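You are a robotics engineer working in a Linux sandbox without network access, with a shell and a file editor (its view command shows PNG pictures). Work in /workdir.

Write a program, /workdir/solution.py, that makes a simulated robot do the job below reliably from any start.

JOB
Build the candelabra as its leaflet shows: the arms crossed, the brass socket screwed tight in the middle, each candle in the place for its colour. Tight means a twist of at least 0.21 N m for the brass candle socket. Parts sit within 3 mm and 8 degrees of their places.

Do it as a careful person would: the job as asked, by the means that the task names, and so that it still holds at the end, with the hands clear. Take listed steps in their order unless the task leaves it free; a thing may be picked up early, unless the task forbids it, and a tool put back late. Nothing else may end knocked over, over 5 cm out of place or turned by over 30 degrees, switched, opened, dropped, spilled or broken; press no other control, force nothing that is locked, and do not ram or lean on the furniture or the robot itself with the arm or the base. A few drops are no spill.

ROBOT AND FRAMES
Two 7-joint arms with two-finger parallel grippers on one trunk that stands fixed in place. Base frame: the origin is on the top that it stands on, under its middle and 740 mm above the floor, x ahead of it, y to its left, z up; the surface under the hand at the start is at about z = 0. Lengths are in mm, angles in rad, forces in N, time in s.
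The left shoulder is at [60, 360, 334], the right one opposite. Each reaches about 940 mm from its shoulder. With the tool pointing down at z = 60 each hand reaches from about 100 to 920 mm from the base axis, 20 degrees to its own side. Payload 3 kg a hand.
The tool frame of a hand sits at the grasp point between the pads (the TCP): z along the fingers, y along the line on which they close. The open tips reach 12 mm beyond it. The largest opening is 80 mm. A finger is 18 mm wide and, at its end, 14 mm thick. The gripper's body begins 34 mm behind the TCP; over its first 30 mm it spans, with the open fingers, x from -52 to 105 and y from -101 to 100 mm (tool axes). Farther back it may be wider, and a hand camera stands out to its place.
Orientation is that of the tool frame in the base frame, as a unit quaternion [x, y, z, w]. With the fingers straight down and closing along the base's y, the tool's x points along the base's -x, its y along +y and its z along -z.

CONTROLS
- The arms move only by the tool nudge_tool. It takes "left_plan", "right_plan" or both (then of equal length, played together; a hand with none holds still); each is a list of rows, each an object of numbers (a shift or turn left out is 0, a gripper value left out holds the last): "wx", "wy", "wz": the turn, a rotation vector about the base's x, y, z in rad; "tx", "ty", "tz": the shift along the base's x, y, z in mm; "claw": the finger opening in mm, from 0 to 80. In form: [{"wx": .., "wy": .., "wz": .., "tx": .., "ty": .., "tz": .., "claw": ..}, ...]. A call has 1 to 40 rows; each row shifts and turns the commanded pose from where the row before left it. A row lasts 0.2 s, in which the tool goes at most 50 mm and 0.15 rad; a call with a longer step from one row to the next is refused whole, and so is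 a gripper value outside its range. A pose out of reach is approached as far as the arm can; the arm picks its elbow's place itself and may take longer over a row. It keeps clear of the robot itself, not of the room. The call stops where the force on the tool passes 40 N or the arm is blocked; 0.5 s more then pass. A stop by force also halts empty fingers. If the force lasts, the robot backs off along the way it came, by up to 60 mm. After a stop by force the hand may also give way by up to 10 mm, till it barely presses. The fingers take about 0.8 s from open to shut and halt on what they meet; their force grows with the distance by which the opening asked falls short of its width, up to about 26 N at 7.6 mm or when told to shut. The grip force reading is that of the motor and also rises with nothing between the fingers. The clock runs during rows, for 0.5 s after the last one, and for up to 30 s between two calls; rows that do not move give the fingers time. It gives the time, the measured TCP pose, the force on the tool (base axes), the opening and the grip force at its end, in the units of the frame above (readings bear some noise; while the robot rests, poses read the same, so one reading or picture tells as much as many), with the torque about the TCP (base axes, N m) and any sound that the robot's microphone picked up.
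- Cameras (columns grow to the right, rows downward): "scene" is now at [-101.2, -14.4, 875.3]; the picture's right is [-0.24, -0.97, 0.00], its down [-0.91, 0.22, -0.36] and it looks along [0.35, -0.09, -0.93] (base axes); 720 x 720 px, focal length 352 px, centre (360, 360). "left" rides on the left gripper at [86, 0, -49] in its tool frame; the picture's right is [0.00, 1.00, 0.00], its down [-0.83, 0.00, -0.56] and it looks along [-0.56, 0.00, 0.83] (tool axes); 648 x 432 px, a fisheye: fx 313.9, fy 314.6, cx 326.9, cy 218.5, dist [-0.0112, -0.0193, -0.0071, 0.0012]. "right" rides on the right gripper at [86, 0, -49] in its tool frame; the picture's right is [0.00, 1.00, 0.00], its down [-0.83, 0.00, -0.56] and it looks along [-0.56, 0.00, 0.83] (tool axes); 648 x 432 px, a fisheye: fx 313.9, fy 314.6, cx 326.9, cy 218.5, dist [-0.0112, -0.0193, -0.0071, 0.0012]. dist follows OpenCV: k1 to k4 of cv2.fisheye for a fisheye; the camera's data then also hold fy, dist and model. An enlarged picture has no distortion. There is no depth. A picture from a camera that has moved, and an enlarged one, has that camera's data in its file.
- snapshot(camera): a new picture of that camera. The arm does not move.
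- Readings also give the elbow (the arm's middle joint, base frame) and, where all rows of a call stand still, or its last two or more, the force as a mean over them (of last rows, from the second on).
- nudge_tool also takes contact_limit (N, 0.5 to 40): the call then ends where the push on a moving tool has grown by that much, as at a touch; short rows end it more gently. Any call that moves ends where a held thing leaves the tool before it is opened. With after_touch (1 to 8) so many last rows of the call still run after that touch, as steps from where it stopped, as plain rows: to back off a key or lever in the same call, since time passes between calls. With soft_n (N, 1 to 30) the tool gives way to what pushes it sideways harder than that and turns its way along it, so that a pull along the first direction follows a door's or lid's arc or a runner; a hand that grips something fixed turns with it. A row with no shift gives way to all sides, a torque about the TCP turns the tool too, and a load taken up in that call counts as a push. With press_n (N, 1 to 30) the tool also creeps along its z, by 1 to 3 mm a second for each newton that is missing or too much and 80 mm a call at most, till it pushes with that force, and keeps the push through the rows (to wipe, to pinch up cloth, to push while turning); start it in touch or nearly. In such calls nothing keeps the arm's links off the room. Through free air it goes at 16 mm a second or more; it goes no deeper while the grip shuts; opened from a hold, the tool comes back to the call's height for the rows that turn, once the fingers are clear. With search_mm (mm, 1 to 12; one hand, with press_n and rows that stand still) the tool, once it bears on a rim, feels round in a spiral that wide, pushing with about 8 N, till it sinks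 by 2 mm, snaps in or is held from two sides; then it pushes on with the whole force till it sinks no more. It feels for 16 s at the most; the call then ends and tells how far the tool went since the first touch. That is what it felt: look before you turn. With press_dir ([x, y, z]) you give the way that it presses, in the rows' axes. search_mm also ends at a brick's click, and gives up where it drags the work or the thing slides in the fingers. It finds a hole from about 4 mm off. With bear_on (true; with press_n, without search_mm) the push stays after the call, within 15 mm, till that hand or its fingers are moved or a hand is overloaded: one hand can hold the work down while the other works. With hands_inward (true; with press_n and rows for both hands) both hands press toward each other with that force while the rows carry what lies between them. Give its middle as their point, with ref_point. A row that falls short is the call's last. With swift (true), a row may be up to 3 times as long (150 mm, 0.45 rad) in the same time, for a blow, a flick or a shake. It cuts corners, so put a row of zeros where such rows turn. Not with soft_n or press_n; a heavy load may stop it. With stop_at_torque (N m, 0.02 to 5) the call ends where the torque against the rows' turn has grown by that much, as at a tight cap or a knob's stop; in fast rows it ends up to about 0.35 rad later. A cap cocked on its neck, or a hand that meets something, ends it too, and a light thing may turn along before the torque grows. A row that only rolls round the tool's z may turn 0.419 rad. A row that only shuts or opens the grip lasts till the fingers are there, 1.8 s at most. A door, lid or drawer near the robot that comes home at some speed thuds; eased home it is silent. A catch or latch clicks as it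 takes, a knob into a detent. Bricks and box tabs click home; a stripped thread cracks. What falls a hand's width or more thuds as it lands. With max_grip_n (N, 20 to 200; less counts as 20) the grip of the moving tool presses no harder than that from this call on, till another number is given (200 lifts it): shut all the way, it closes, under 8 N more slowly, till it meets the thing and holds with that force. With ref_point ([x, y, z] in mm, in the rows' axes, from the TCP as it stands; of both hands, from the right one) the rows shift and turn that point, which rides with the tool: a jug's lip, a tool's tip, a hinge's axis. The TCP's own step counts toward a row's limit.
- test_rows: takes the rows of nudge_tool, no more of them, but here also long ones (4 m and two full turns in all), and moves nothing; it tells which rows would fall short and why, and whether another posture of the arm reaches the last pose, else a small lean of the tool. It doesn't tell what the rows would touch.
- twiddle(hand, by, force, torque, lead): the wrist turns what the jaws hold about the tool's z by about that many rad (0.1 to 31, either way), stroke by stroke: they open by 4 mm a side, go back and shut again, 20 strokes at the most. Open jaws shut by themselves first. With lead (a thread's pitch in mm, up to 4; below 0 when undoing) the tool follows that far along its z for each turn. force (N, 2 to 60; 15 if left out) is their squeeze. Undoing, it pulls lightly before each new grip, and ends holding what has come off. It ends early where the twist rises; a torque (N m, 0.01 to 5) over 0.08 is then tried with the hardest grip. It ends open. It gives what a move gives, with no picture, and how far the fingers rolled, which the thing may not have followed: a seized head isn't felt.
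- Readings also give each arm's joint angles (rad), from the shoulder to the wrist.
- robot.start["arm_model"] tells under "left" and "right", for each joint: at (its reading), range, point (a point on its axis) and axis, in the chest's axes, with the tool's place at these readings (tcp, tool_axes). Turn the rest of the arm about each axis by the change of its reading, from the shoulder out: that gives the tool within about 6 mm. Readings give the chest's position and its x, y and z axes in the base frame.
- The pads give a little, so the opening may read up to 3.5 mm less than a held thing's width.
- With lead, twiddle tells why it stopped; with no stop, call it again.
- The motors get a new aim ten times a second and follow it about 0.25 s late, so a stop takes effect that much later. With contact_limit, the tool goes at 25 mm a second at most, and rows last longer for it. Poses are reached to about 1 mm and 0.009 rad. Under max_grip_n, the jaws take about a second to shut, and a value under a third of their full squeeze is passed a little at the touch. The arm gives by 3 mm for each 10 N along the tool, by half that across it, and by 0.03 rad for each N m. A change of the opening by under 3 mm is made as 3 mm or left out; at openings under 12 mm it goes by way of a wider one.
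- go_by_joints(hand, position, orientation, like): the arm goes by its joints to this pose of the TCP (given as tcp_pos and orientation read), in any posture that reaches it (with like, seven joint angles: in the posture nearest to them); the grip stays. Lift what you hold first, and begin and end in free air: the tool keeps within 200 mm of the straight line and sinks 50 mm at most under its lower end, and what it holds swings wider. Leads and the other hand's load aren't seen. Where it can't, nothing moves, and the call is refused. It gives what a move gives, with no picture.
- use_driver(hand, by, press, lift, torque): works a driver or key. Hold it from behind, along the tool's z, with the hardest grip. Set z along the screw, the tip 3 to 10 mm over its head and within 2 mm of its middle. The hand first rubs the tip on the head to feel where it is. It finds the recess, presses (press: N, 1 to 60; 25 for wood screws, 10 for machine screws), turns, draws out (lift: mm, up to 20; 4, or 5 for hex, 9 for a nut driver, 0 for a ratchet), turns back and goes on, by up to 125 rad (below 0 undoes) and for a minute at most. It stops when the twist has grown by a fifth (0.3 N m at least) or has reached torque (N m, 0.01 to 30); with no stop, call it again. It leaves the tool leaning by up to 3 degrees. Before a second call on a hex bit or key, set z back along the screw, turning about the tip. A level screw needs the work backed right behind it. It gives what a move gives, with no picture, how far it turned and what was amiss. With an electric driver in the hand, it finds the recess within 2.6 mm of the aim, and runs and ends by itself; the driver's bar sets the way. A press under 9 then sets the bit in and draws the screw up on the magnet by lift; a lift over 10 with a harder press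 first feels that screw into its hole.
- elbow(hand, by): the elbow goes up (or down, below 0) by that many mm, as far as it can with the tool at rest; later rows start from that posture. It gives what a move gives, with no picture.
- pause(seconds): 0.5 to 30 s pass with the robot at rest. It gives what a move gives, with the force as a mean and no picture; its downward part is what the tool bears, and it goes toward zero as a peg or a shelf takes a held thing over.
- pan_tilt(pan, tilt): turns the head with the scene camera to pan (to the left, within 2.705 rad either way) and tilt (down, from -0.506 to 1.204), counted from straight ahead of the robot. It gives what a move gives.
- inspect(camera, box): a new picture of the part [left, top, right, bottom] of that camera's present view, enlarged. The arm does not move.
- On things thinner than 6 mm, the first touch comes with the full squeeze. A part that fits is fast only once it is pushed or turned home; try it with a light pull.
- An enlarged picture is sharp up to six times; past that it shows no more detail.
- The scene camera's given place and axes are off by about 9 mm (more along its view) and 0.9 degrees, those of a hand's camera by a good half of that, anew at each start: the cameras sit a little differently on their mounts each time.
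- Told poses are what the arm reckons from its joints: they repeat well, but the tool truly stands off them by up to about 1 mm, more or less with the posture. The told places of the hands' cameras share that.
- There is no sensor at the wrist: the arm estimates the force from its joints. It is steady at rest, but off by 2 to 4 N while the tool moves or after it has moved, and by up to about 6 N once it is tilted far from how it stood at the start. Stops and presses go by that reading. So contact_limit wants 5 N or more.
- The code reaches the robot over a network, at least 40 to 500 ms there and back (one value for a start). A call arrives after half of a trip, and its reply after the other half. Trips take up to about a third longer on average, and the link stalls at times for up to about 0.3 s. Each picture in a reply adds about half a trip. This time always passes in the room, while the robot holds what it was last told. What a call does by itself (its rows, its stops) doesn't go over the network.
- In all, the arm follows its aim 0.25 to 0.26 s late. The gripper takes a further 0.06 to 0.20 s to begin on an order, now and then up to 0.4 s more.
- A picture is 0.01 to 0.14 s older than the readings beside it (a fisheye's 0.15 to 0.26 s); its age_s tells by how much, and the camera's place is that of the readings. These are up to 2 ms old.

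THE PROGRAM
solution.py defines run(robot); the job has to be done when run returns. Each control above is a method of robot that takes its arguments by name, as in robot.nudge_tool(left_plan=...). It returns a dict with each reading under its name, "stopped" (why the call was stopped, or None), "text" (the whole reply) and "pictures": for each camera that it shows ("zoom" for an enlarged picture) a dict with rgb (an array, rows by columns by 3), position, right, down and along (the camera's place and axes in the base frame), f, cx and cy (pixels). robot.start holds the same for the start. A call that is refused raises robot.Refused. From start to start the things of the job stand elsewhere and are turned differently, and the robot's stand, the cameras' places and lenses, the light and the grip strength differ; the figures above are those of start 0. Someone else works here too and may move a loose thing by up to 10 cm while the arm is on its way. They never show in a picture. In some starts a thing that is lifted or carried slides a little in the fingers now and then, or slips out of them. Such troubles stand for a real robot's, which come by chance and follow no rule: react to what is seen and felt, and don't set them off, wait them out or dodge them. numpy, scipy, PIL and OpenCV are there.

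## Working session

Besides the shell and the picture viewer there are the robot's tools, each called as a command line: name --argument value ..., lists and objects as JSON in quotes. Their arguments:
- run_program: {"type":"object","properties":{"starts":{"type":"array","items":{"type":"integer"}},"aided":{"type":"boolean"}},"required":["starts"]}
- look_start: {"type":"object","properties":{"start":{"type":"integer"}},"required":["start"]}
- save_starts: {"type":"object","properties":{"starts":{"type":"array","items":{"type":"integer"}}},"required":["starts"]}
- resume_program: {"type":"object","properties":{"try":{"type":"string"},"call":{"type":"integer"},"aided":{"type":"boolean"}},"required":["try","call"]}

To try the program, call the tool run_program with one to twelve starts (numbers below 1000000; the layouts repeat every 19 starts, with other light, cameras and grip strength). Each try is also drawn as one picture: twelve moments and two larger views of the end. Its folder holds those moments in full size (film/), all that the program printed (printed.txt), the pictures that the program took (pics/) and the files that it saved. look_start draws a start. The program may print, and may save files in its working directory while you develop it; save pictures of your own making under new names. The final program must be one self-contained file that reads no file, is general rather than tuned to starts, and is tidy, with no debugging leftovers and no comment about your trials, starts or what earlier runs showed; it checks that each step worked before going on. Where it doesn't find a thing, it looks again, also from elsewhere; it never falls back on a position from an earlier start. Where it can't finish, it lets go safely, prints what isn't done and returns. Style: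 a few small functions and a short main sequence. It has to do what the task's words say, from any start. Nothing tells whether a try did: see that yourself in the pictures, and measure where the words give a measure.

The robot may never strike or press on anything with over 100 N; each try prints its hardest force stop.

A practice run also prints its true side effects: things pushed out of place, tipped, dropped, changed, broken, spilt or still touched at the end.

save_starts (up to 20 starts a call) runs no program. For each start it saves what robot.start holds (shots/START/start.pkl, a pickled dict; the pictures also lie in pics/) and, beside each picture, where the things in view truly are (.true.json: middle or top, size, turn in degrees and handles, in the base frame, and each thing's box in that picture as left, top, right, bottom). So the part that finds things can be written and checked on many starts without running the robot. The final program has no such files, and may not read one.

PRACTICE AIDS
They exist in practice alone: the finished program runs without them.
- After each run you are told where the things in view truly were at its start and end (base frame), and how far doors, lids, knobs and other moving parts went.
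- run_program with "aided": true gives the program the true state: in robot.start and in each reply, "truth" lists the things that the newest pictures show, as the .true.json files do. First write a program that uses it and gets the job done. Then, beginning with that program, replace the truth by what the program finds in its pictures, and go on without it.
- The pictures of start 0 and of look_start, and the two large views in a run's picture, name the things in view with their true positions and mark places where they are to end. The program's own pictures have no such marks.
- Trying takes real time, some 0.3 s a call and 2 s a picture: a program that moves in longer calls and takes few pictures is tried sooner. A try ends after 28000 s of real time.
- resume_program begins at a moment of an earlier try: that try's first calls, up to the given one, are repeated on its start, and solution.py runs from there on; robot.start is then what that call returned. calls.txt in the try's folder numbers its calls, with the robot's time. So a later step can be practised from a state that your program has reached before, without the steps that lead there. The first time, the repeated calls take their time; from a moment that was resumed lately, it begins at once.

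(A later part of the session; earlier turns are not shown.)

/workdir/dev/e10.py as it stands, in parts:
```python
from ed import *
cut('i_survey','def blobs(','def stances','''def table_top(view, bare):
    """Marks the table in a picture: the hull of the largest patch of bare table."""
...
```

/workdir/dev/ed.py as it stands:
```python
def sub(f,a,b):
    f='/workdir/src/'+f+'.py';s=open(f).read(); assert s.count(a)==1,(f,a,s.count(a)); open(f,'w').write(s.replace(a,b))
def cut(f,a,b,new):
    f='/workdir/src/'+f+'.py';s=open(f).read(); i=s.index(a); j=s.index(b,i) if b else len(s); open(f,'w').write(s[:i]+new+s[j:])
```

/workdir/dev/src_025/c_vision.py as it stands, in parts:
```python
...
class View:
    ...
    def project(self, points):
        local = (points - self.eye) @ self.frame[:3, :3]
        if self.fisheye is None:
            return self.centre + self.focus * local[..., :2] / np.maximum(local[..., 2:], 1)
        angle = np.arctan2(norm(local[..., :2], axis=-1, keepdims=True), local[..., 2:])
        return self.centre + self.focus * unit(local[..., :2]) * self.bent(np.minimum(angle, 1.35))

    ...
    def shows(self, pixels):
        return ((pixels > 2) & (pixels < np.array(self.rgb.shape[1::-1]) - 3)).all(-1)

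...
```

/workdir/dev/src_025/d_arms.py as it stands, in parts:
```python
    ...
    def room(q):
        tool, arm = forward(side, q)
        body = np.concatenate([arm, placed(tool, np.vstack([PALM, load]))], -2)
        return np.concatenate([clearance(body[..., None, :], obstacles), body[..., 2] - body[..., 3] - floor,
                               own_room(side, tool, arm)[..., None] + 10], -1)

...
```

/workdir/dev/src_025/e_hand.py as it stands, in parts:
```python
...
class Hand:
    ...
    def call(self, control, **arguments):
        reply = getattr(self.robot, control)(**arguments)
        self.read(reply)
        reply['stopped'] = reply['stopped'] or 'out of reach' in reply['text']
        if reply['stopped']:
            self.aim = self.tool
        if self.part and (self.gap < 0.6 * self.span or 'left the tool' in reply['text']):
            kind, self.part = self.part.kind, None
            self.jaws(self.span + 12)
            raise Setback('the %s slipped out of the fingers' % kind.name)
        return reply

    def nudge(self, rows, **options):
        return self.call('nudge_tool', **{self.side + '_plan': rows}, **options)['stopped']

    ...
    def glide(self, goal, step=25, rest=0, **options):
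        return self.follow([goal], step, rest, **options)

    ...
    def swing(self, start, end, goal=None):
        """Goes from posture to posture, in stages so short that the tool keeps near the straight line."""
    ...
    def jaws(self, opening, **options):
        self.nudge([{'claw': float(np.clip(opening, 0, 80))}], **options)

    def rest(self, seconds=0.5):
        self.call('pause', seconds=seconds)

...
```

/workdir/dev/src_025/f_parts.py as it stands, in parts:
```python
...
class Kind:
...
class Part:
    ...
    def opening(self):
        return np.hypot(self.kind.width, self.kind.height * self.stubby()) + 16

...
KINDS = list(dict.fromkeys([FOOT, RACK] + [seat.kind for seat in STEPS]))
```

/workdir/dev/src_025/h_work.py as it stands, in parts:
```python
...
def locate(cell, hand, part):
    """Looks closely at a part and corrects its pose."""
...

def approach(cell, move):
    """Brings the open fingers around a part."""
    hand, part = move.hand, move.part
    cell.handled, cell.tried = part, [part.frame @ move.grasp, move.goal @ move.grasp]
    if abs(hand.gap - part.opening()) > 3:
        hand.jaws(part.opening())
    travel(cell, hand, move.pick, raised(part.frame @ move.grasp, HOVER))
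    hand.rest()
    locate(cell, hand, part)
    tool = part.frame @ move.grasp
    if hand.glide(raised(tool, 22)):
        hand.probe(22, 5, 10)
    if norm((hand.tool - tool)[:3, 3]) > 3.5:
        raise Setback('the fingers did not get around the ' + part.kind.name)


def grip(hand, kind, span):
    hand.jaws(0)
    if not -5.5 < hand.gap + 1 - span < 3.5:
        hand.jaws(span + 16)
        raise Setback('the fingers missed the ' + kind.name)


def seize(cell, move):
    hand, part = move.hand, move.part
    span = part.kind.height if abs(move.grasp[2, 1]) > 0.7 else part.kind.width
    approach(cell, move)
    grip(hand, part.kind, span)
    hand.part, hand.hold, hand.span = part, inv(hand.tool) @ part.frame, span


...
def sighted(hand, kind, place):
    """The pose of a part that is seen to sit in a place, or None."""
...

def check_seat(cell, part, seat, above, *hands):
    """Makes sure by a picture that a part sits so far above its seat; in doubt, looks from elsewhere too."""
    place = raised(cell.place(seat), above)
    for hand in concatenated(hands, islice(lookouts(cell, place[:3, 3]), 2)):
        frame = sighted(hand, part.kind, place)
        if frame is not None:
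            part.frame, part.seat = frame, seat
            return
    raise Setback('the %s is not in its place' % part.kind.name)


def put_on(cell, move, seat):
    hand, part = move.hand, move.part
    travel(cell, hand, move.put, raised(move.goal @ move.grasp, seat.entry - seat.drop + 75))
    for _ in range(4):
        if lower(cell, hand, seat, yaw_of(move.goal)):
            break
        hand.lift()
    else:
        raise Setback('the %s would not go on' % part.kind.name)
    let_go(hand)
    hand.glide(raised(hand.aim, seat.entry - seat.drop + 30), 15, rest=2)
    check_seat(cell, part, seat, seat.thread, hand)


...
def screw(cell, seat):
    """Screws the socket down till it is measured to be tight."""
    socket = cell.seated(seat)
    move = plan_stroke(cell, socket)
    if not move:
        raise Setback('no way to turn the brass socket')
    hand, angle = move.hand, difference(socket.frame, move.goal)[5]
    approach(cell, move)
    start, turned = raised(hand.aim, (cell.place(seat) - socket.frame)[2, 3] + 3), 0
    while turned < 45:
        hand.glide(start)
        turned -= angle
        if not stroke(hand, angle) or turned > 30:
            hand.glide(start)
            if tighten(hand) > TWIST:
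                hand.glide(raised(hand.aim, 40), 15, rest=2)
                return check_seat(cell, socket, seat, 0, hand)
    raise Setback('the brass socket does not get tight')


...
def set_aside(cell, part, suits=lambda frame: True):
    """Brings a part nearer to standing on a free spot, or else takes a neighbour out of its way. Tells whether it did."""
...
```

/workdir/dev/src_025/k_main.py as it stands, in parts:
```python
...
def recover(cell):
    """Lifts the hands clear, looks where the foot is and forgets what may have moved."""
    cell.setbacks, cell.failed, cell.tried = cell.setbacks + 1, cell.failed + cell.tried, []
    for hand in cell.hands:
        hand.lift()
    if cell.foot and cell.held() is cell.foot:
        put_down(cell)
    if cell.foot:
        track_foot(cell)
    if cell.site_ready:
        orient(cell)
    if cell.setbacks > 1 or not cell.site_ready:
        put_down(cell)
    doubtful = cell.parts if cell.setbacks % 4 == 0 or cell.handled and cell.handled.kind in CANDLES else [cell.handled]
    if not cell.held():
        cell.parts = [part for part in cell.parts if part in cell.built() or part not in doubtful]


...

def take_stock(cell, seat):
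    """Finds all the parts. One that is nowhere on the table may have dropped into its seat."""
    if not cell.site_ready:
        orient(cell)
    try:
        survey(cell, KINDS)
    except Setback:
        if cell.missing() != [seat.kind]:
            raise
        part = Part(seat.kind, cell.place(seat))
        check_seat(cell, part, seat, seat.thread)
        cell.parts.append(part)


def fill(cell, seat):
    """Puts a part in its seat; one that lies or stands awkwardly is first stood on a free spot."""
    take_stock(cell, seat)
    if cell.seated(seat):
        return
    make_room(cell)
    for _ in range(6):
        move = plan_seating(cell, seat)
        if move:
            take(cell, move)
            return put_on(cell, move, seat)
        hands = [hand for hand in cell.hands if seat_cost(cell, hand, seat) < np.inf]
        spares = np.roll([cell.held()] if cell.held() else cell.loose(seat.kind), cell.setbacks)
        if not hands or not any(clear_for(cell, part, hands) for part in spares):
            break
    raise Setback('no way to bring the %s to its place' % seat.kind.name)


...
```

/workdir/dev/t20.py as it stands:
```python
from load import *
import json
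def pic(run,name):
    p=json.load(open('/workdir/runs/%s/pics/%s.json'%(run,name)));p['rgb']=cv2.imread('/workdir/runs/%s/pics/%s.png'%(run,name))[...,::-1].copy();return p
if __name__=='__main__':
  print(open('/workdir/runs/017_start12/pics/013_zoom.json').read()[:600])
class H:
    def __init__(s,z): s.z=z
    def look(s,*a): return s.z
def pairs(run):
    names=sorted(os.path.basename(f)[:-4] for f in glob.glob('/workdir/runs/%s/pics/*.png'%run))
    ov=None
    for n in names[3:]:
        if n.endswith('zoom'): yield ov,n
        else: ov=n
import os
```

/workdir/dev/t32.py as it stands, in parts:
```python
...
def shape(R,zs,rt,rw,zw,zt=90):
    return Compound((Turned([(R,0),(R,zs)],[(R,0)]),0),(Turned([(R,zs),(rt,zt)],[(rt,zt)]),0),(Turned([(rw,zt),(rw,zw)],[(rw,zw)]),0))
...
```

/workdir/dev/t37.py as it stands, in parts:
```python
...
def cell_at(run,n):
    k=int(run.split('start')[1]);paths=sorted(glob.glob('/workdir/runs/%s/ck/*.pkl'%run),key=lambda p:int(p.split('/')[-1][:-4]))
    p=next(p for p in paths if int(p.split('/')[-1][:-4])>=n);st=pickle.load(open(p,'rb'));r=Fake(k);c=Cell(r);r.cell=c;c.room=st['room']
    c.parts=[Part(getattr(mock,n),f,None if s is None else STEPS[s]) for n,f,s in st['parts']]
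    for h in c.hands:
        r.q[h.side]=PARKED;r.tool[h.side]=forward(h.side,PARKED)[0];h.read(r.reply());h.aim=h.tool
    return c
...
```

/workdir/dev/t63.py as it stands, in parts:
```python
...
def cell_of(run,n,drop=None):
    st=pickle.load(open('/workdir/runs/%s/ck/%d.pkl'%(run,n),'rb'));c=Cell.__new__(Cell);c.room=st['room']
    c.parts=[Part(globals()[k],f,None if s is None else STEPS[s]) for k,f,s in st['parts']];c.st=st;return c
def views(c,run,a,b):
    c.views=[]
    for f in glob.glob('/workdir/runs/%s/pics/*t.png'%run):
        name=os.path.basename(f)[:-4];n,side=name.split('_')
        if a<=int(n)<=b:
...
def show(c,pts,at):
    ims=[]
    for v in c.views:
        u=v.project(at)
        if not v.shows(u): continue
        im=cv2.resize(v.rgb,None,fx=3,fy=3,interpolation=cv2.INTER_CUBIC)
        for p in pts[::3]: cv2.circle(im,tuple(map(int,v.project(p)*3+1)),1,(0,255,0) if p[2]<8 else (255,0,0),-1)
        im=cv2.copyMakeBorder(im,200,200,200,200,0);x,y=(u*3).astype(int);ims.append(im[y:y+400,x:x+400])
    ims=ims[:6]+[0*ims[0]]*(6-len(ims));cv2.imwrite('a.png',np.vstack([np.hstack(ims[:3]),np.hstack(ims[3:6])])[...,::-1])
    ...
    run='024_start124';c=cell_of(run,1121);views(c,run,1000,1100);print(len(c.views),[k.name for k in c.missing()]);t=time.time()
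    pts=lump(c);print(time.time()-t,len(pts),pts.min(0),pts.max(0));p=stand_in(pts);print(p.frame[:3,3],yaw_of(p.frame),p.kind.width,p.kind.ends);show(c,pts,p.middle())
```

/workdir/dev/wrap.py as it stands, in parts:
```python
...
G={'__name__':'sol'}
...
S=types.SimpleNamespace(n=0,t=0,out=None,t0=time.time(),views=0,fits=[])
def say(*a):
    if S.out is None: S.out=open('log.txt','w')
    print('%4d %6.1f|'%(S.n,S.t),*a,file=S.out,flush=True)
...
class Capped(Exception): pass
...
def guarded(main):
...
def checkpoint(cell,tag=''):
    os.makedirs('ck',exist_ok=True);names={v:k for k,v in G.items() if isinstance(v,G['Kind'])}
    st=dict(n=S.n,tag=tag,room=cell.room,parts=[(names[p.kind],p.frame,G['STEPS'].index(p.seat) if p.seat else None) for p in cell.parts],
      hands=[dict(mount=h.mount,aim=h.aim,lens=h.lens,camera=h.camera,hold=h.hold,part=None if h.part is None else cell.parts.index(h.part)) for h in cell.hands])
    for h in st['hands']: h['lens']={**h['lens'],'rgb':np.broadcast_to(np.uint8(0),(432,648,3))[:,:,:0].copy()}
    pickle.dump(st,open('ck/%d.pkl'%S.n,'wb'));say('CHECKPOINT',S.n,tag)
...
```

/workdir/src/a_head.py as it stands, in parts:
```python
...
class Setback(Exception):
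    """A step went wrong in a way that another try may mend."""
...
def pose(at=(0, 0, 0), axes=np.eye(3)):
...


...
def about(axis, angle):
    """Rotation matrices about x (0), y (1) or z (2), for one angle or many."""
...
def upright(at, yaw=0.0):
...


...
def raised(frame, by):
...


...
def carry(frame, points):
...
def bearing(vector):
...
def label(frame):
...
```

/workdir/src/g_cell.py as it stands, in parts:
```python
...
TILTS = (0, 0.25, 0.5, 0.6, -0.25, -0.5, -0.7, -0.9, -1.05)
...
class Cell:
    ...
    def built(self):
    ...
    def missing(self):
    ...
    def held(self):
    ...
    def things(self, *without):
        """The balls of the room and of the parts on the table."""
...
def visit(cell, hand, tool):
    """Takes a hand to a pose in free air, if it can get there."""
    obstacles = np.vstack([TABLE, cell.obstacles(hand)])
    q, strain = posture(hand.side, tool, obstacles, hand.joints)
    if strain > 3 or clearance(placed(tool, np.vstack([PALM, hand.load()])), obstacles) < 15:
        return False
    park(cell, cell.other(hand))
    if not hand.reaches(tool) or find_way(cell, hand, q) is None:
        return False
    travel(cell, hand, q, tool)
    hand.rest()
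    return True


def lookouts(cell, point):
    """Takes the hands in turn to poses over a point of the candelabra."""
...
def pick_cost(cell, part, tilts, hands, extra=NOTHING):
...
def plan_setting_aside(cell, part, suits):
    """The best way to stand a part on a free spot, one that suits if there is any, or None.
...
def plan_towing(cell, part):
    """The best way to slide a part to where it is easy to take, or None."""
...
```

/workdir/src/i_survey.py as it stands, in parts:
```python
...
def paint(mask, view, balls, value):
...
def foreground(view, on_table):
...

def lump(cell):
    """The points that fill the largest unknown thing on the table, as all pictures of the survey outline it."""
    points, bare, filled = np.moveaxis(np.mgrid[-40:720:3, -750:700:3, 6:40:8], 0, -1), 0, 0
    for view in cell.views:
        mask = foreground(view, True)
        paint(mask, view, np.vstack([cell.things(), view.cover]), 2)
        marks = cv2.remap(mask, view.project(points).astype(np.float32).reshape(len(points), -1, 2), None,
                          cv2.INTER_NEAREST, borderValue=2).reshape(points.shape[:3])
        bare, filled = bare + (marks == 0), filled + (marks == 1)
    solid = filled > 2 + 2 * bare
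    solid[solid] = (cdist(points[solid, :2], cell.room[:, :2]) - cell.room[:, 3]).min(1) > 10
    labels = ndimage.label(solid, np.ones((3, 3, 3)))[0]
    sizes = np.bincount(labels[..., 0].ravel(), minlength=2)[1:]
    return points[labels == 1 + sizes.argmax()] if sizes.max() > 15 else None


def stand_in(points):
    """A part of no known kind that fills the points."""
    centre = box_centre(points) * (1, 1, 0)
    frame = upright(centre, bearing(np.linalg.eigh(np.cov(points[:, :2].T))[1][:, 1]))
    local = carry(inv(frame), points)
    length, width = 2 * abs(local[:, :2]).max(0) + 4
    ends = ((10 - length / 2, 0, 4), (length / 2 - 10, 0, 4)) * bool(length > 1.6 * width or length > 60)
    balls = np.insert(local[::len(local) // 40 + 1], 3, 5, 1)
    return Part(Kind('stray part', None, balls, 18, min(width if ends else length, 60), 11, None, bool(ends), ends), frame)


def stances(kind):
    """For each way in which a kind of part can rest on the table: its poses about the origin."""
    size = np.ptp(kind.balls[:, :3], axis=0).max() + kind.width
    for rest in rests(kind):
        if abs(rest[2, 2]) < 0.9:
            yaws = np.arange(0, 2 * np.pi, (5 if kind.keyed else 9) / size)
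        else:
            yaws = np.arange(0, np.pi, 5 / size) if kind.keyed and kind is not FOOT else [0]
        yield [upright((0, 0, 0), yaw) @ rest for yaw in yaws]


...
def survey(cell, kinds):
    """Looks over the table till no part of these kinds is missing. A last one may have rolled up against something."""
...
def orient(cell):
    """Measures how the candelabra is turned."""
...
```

View /workdir/dev/a.png

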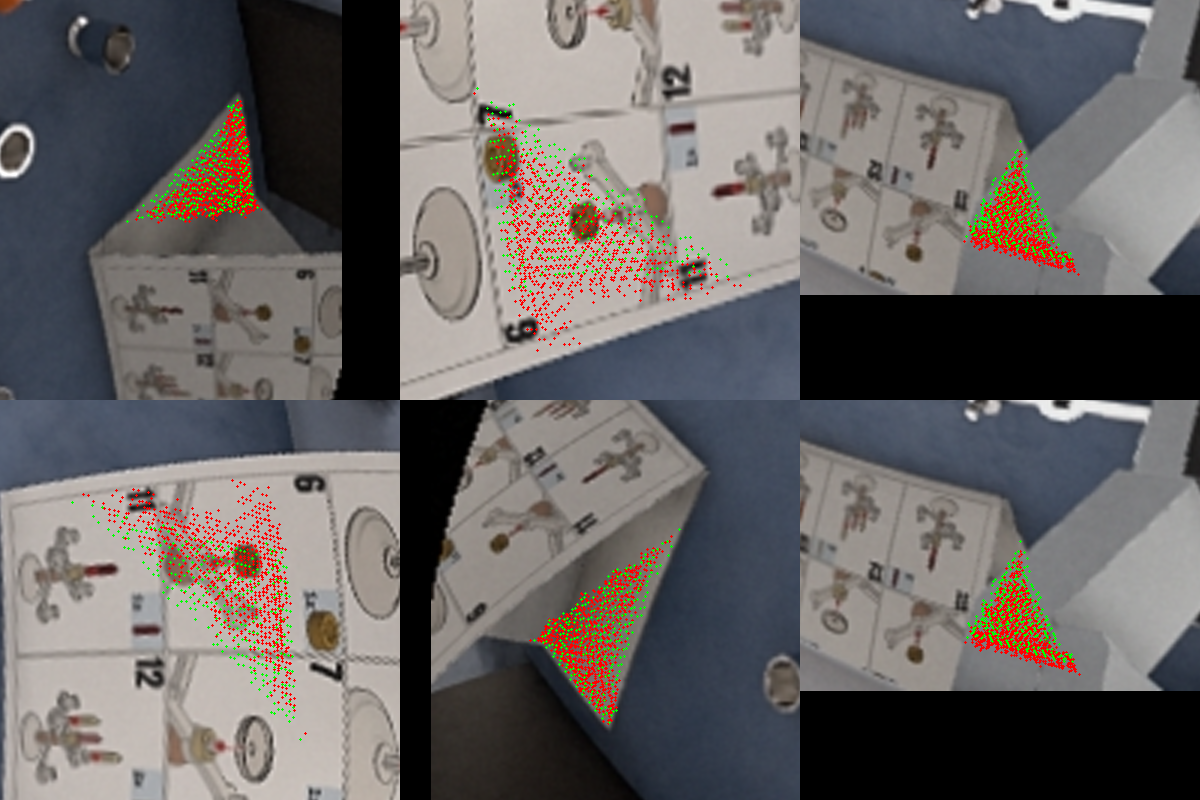

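```bash
cd /workdir/dev; cat > t64.py <<'E'
from t63 import *
run='024_start124';c=cell_of(run,1121);views(c,run,1000,1100)
points, bare, filled = np.moveaxis(np.mgrid[280:450:3, -220:-30:3, 6:90:8], 0, -1), 0, 0
ims=[]
for view in c.views:
    mask = foreground(view, True)
    paint(mask, view, np.vstack([c.things(), view.cover]), 2)
    marks = cv2.remap(mask, view.project(points).astype(np.float32).reshape(len(points), -1, 2), None,cv2.INTER_NEAREST, borderValue=2).reshape(points.shape[:3])
    bare, filled = bare + (marks == 0), filled + (marks == 1)
    u=view.project(np.array([365,-125,20.]))
    if view.shows(u):
        x,y=u.astype(int);f=lambda im:cv2.resize(cv2.copyMakeBorder(im,60,60,60,60,0)[y:y+120,x:x+120],None,fx=2,fy=2)
        ims.append(np.vstack([f(view.rgb),f(np.dstack([np.array([0,255,100],np.uint8)[mask]]*3))]))
solid=filled>2+2*bare
for k in range(points.shape[2]): print(points[0,0,k,2],solid[...,k].sum(),points[...,k,:][solid[...,k]].mean(0) if solid[...,k].any() else '',(filled-2*bare)[...,k].max())
print(len(ims));ims=ims[:10]+[0*ims[0]]*(10-len(ims))
cv2.imwrite('a.png',np.vstack([np.hstack(ims[:5]),np.hstack(ims[5:10])])[...,::-1])
E
python t64.py
```

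```text
6 0  2
14 18 [394.5  -66.83  14.  ] 8
22 34 [392.59 -66.91  22.  ] 8
30 30 [386.7 -75.1  30. ] 8
38 27 [380.11 -91.    38.  ] 8
46 22 [ 370.82 -110.64   46.  ] 7
54 8 [ 359.5  -148.75   54.  ] 5
62 18 [ 359.17 -137.5    62.  ] 6
70 17 [ 351.12 -160.     70.  ] 6
78 15 [ 344.8 -173.8   78. ] 6
86 22 [ 342.59 -172.     86.  ] 6
10
```

View /workdir/dev/a.png

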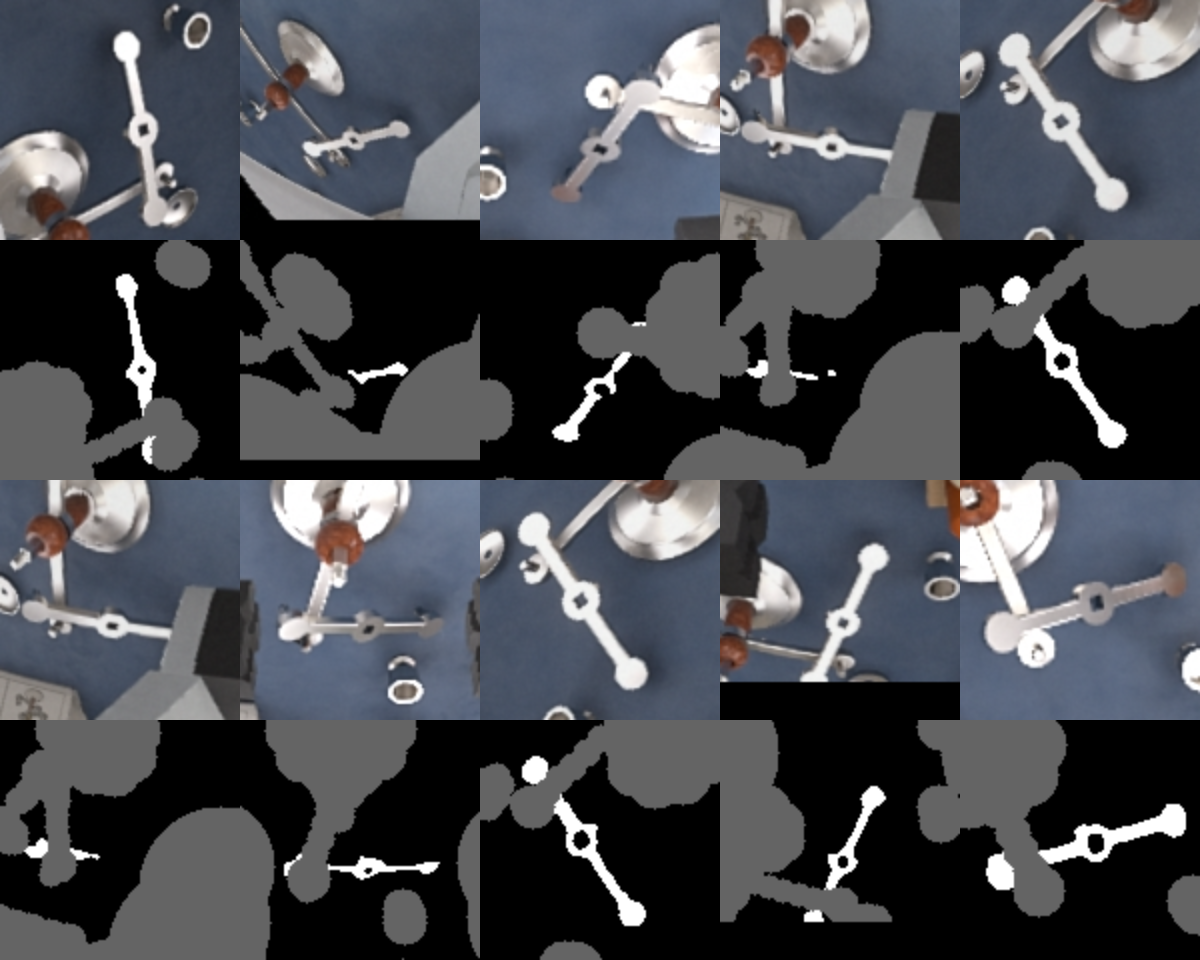

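```bash
cd /workdir/dev; python - <<'E'
from ed import *
cut('i_survey','def lump','def stances','''def lump(cell):
    """The points that fill the largest unknown thing over the table, as the pictures of the survey outline it."""
    layers = np.stack(np.mgrid[6:150:5, -40:720:4, -750:700:4], -1)[..., [1, 2, 0]]
    masks, solid = [foreground(view, True) for view in cell.views], np.zeros(layers.shape[:3], bool)
    for view, mask in zip(cell.views, masks):
        paint(mask, view, np.vstack([cell.things(), view.cover]), 2)
    for n, layer in enumerate(layers):
        marks = np.array([cv2.remap(mask, view.project(layer).astype(np.float32), None, cv2.INTER_NEAREST, borderValue=2)
                          for view, mask in zip(cell.views, masks)])
        solid[n] = (marks == 1).sum(0) > 2 + 2 * (marks == 0).sum(0)
        solid[n, solid[n]] = (cdist(layer[solid[n], :2], cell.room[:, :2]) - cell.room[:, 3] > 10).all(1)
    labels = ndimage.label(ndimage.binary_dilation(solid, iterations=2))[0][solid]
    return layers[solid][labels == np.bincount(labels, minlength=1).argmax()]


def stand_in(points):
    """A part of no known kind that fills the points."""
    centre, way = points.mean(0), np.linalg.eigh(np.cov(points.T))[1][:, 2]
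    frame = upright((*centre[:2], points[:, 2].min() - 8), bearing(way))
    local, along = carry(inv(frame), points), (points - centre) @ way
    (length, width), height = np.ptp(local[:, :2], axis=0) + 6, centre[2] - frame[2, 3]
    ends = tuple(carry(inv(frame), centre + far * way) for far in (along.min() + 8, along.max() - 8) if length > 60)
    balls = np.insert(local[::len(local) // 40 + 1], 3, 5, 1)
    return Part(Kind('stray part', None, balls, 2 * height, min(width if ends else max(length, width), 60), height, None, bool(ends), ends), frame)


''')
E
sed -i 's/print(p.frame\[:3,3\]/print(p.kind.grip,p.frame[:3,3]/; s/p\[2\]<8/p[2]<30/; s/pts\[::3\]/pts/' t63.py; python t63.py
```

```text
13 ['short arm']
3.0595896244049072 2257 [628 -90  96] [684 190 146]
41.37173238812582 [672.18  31.55  88.  ] -1.5537771847615178 60 (array([-150.91,    0.  ,   37.93]), array([113.14,   0.  ,  43.95]))
```

View /workdir/dev/a.png

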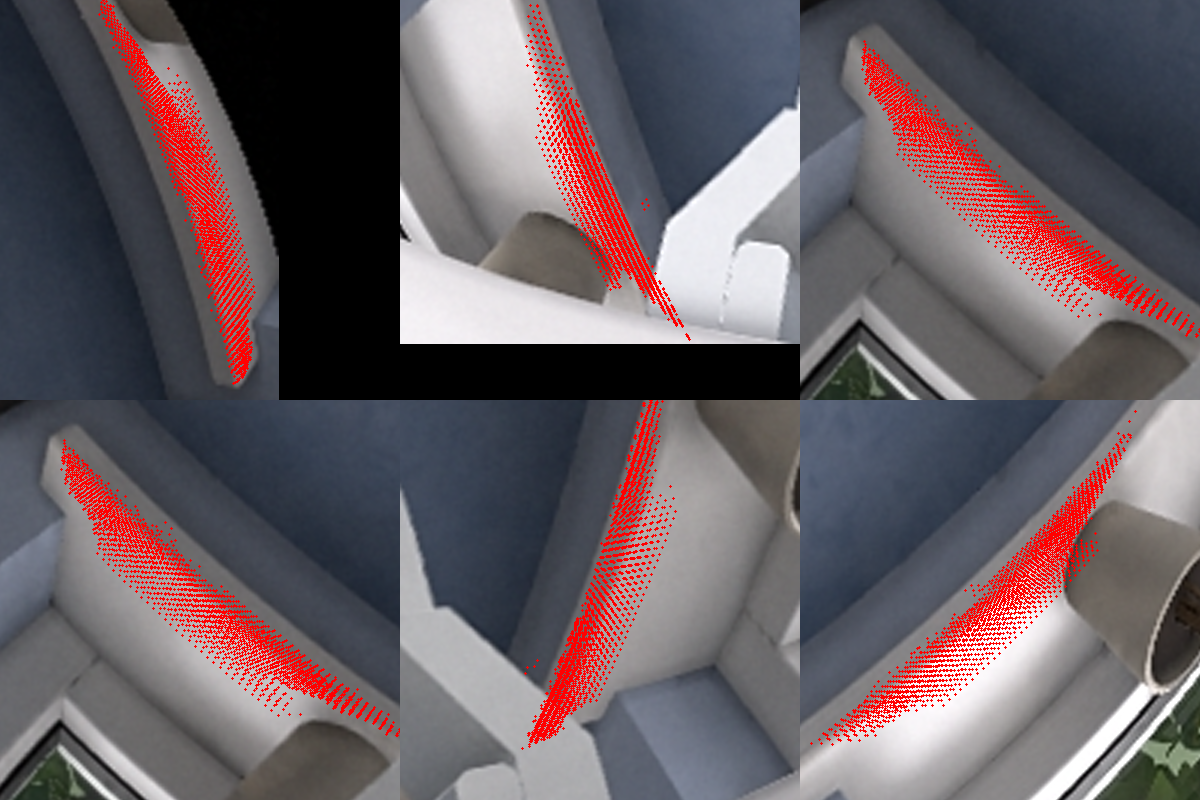

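```bash
cd /workdir/dev; python - <<'E'
from ed import *
sub('i_survey','- cell.room[:, 3] > 10).all(1)','- cell.room[:, 3] > 10 + layer[0, 0, 2]).all(1)')
E
python t63.py
```

```text
13 ['short arm']
3.0333330631256104 149 [ 352 -162   11] [400 -58  71]
34.67785234899329 [379.01 -95.8    3.  ] -1.9939059140449265 27.713569742898073 (array([-34.15,   0.  ,  19.48]), array([55.9 , -0.  , 59.57]))
```

View /workdir/dev/a.png

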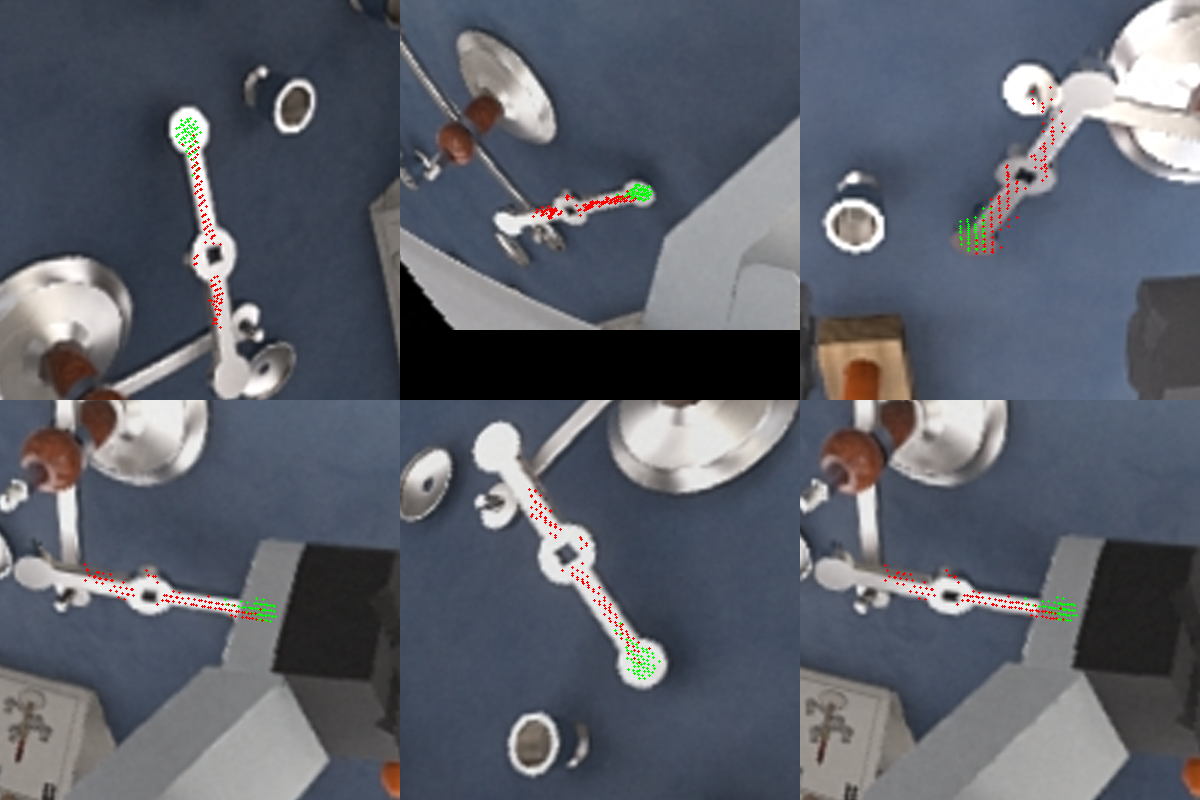

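```bash
cd /workdir/dev; grep -c TOPPLE ../runs/*/log.txt | grep -v ':0'; python - <<'E'
from ed import *
sub('i_survey','''    return Part(Kind('stray part', None, balls, 2 * height, min(width if ends else max(length, width), 60), height, None, bool(ends), ends), frame)
''','''    width = np.clip(width if ends else max(length, width), 34, 60)
    return Part(Kind('stray part', None, balls, 2 * height, width, height, None, bool(ends), ends), frame)
''')
sub('h_work','''    hand.rest()
    locate(cell, hand, part)
''','''    hand.rest()
    if part.kind.shape:
        locate(cell, hand, part)
''')
sub('h_work','''def grip(hand, kind, span):
    hand.jaws(0)
    if not -5.5 < hand.gap + 1 - span < 3.5:
''','''def grip(hand, kind, span):
    hand.jaws(0)
    if not (-5.5 < hand.gap + 1 - span < 3.5 if kind.shape else hand.gap > 4):
''')
sub('h_work','''    hand.part, hand.hold, hand.span = part, inv(hand.tool) @ part.frame, span
''','''    hand.part, hand.hold, hand.span = part, inv(hand.tool) @ part.frame, span if part.kind.shape else hand.gap
''')
E
grep -n "span" ../src/*.py | grep -v d_arms
```

```text
../src/e_hand.py:18:        self.part = self.hold = self.span = None
../src/e_hand.py:33:        if self.part and (self.gap < 0.6 * self.span or 'left the tool' in reply['text']):
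../src/e_hand.py:35:            self.jaws(self.span + 12)
../src/h_work.py:46:def grip(hand, kind, span):
../src/h_work.py:48:    if not (-5.5 < hand.gap + 1 - span < 3.5 if kind.shape else hand.gap > 4):
../src/h_work.py:49:        hand.jaws(span + 16)
../src/h_work.py:55:    span = part.kind.height if abs(move.grasp[2, 1]) > 0.7 else part.kind.width
../src/h_work.py:57:    grip(hand, part.kind, span)
../src/h_work.py:58:    hand.part, hand.hold, hand.span = part, inv(hand.tool) @ part.frame, span if part.kind.shape else hand.gap
../src/h_work.py:115:    hand.jaws(hand.span + 12)
```

```bash
cd /workdir/dev; python - <<'E'
from ed import *
sub('h_work','''    span = part.kind.height if abs(move.grasp[2, 1]) > 0.7 else part.kind.width
    approach(cell, move)
    grip(hand, part.kind, span)
    hand.part, hand.hold, hand.span = part, inv(hand.tool) @ part.frame, span if part.kind.shape else hand.gap
''','''    approach(cell, move)
    grip(hand, part.kind, part.kind.height if abs(move.grasp[2, 1]) > 0.7 else part.kind.width)
    hand.part, hand.hold, hand.span = part, inv(hand.tool) @ part.frame, hand.gap
''')
sub('h_work','''    hand.jaws(hand.span + 12)
''','''    hand.jaws(part.opening() - 4)
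''')
sub('e_hand','''            kind, self.part = self.part.kind, None
            self.jaws(self.span + 12)
            raise Setback('the %s slipped out of the fingers' % kind.name)''','''            part, self.part = self.part, None
            self.jaws(part.opening() - 4)
            raise Setback('the %s slipped out of the fingers' % part.kind.name)''')
cut('h_work','def check_seat','def put_on','''def sits(cell, part, seat, above, *hands):
    """Tells by a picture whether a part sits so far above its seat; in doubt, looks from elsewhere too."""
    place = raised(cell.place(seat), above)
    for hand in concatenated(hands, islice(lookouts(cell, place[:3, 3]), 2)):
        frame = sighted(hand, part.kind, place)
        if frame is not None:
            part.frame, part.seat = frame, seat
            return True
    return False


''')
sub('h_work','''    check_seat(cell, part, seat, seat.thread, hand)
''','''    if not sits(cell, part, seat, seat.thread, hand):
        raise Setback('the %s is not in its place' % part.kind.name)
''')
sub('h_work','''                return check_seat(cell, socket, seat, 0, hand)
    raise Setback('the brass socket does not get tight')''','''                if sits(cell, socket, seat, 0, hand):
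                    return
                break
    raise Setback('the brass socket is not down and tight')''')
cut('k_main','def take_stock','def fill','''def dislodge(cell):
    """Moves what the survey has seen but not recognised to a free spot, where it may come to rest in a known way."""
    points = lump(cell)
    if len(points) > 15 and not cell.held():
        cell.parts.append(stand_in(points))
        set_aside(cell, cell.parts[-1])


def take_stock(cell, seat):
    """Finds all the parts. One that is not found may have dropped into its seat, or lean on something."""
    if not cell.site_ready:
        orient(cell)
    try:
        survey(cell, KINDS)
    except Setback:
        part = Part(seat.kind, cell.place(seat))
        if cell.missing() != [seat.kind] or not sits(cell, part, seat, seat.thread):
            dislodge(cell)
            raise
        cell.parts.append(part)


''')
E
grep -n "check_seat" ../src/*.py *.py; sed -n '/^def set_aside/,$p' ../src/h_work.py
```

```text
sol_019.py:28:    hand.glide(raised(hand.aim,40),15,rest=2);check_seat(cell,socket,seat,0,hand)
solution_025.py:1315:def check_seat(cell, part, seat, above, *hands):
solution_025.py:1337:    check_seat(cell, part, seat, seat.thread, hand)
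solution_025.py:1383:                return check_seat(cell, socket, seat, 0, hand)
solution_025.py:1827:        check_seat(cell, part, seat, seat.thread)
def set_aside(cell, part, suits=lambda frame: True):
    """Brings a part nearer to standing on a free spot, or else takes a neighbour out of its way. Tells whether it did."""
    cell.handled = part
    if free(cell, part, suits):
        return True
    gaps = {other: clearance(other.balls(), part.balls()) for kind in KINDS[2:] for other in cell.loose(kind) if other is not part}
    near = [other for other in sorted(gaps, key=gaps.get) if gaps[other] < 90 and not cell.held()]
    part.vetted = not any(free(cell, other, lambda frame: norm(frame[:3, 3] - part.middle()) > 200) for other in near)
    return not part.vetted
```

```bash
cd /workdir/dev; python - <<'E'
from ed import *
sub('k_main','''if part in cell.built() or part not in doubtful]''','''if part in cell.built() or part.kind in KINDS and part not in doubtful]''')
E
cat > t65.py <<'E'
import t63,t37,mock,time
from mock import *
run='024_start124';c0=t63.cell_of(run,1121);t63.views(c0,run,1000,1100);pts=t63.lump(c0)
c=t37.cell_at(run,1121);c.parts.append(stand_in(pts));p=c.parts[-1];t=time.time()
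print(pick_cost(c,p,TILTS,c.hands))
m=plan_setting_aside(c,p,lambda f:True);print(m and (m.hand.side,m.cost,t37.ht(p.frame@m.grasp),(p.frame@m.grasp)[:3,3],m.goal[:3,3]),time.time()-t)
m=plan_towing(c,p);print(m and (m.hand.side,m.cost,t37.ht(p.frame@m.grasp),(p.frame@m.grasp)[:3,3],m.goal[:3,3]),time.time()-t)
E
OMP_NUM_THREADS=1 python t65.py
cat > inject.py <<'E'
"""practice only: lets parts fall on purpose to exercise the recovery"""
import numpy as np,wrap
from wrap import say,G
def install(K,p=.25,first=0,tries=6,span=(.15,.95),lift=.4,special=False):
    rng=np.random.default_rng(K);take0=G['take'];state=dict(step=0,n=0)
    fill0=G['fill'];pose,about,raised=G['pose'],G['about'],G['raised']
    def fill(cell,seat):
        state['step']=G['STEPS'].index(seat)
        if special and state['step']>8: raise wrap.Capped()
        return fill0(cell,seat)
    G['fill']=fill
    def drop(hand,part,how):
        hand.part=None;hand.jaws(part.opening());say('INJECT',how,part.kind.name,hand.tool[:3,3]);raise G['Setback']('injected')
    def flip(cell,part):
        ways={h:G['holds'](cell,h,part,G['TILTS']) for h in cell.hands}
        for spot in G['free_spots'](cell,part,cell.things(part)):
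            goals=[G['rolled'](pose(spot+(0,0,44),about(0,1.85)),y) for y in G['HEADINGS']]
            m=G['cheapest'](cell,[m for h in cell.hands for m in G['moves'](part,ways[h],goals,G['table_reach'](cell,h,part))])
            if m:
                take0(cell,m);tool=m.goal@m.grasp;G['travel'](cell,m.hand,m.put,raised(tool,50));m.hand.glide(tool,10);drop(m.hand,part,'flip')
        say('INJECT no flip')
    def take(cell,move):
        hand=move.hand;part=move.part
        if hand.part or cell.setbacks or part.kind is G['FOOT'] or state['step']<first: return take0(cell,move)
        if special:
            if part.kind is G['PAN'] and state['step']>=5: flip(cell,part)
            if part.kind in G['ARMS'] and state['step']>0:
                G['seize'](cell,move);hand.glide(raised(hand.aim,95),12);hand.hover=hand.aim[2,3]+1
                hand.glide(hand.aim@pose(axes=about(0,rng.choice([-1,1])*1.15)),rest=2)
                hand.part=None;hand.jaws(50);say('INJECT roll',part.kind.name);hand.glide(hand.aim@pose((0,0,-20)));hand.glide(raised(part.frame@move.grasp,120));raise G['Setback']('injected')
            return take0(cell,move)
        if rng.random()>p: return take0(cell,move)
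        if rng.random()<lift:
            G['seize'](cell,move);hand.glide(raised(hand.aim,33),12)
            if part.kind not in G['CANDLES']: hand.glide(hand.aim@pose(axes=about(1,rng.uniform(-.45,.45))))
            drop(hand,part,'lift')
        take0(cell,move);way=G['find_way'](cell,hand,move.put)
        u=rng.uniform(*span)*(len(way)-1);n=int(u);q=way[n]+(u-n)*(way[n+1]-way[n]);hand.hover=0
        for i in range(n): hand.swing(way[i],way[i+1])
        hand.swing(way[n],q);a=G['forward'](hand.side,q)[0]
        d=G['difference'](a,G['forward'](hand.side,q+.05*(way[n+1]-q))[0])*20
        d*=min(1,50/max(np.linalg.norm(d[:3]),1),.3/max(np.linalg.norm(d[3:]),.01))/3
        hand.part=None;rows=[G['row'](d) for _ in range(3)];rows[0]['claw']=float(part.opening());hand.nudge(rows);hand.aim=hand.tool
        say('INJECT way',part.kind.name,hand.tool[:3,3]);raise G['Setback']('injected')
    G['take']=take
    def persist(cell,step,*arguments):
        cell.setbacks,cell.failed,cell.tried=0,[],[]
        for attempt in range(tries):
            try:
                if attempt: G['recover'](cell)
                return step(cell,*arguments)
            except cell.troubles as s: G['print']('Setback:',s)
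        raise G['Setback']('gave up')
    G['persist']=persist
E
cat >> wrap.py <<'E'
def _lump(cell,f=G['lump']):
    pts=f(cell);say('LUMP',len(pts),pts.min(0) if len(pts) else '',pts.max(0) if len(pts) else '');checkpoint(cell,'lump')
    pickle.dump([dict(pic={**{a:b for a,b in v.picture.items() if a!='rgb'},'jpg':cv2.imencode('.png',v.rgb)[1]},frame=v.frame,cover=v.cover) for v in cell.views],open('ck/views%d.pk'%S.n,'wb'));return pts
G['lump']=_lump
E
sed -i "s/parts=\[(names\[p.kind\],p.frame,G\['STEPS'\].index(p.seat) if p.seat else None) for p in cell.parts\]/parts=[(names[p.kind],p.frame,G['STEPS'].index(p.seat) if p.seat else None) for p in cell.parts if p.kind in names]/" wrap.py; grep -c "if p.kind in names" wrap.py
cat > ../solution.py <<'E'
import sys,os; sys.path.insert(0,'/workdir/dev')
os.environ['OMP_NUM_THREADS']=os.environ['OPENBLAS_NUM_THREADS']='1'
import wrap,inject
wrap.S.cap=2600
K=int(os.getcwd().split('start')[-1])
inject.install(K,.4,0,5,(.45,1),0,K in(0,1,2))
run=wrap.guarded(wrap.G['run'])
E
OMP_NUM_THREADS=1 timeout 300 python mock.py 024_start126 | tail -4
```

```text
0.7672768724476996
('right', np.float64(1.3235723763957077), array([ 0.9 , -0.25]), array([379.47, -95.22,  40.58]), array([310.,  80.,   0.])) 4.2786736488342285
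('left', np.float64(1.0758851436095884), array([-2.49, -0.  ]), array([379.01, -95.8 ,  40.68]), array([309.01, -25.8 ,   3.  ])) 7.048209190368652
1
   sim 1168 s, calls 439, oracle 110, cpu 29 s
      hits
      (50, 'nudge', -7, array([ 205., -319.,   74.]), [], 2)
      (51, 'joints', -7, array([ 205., -319.,   74.]), [], 2)
```

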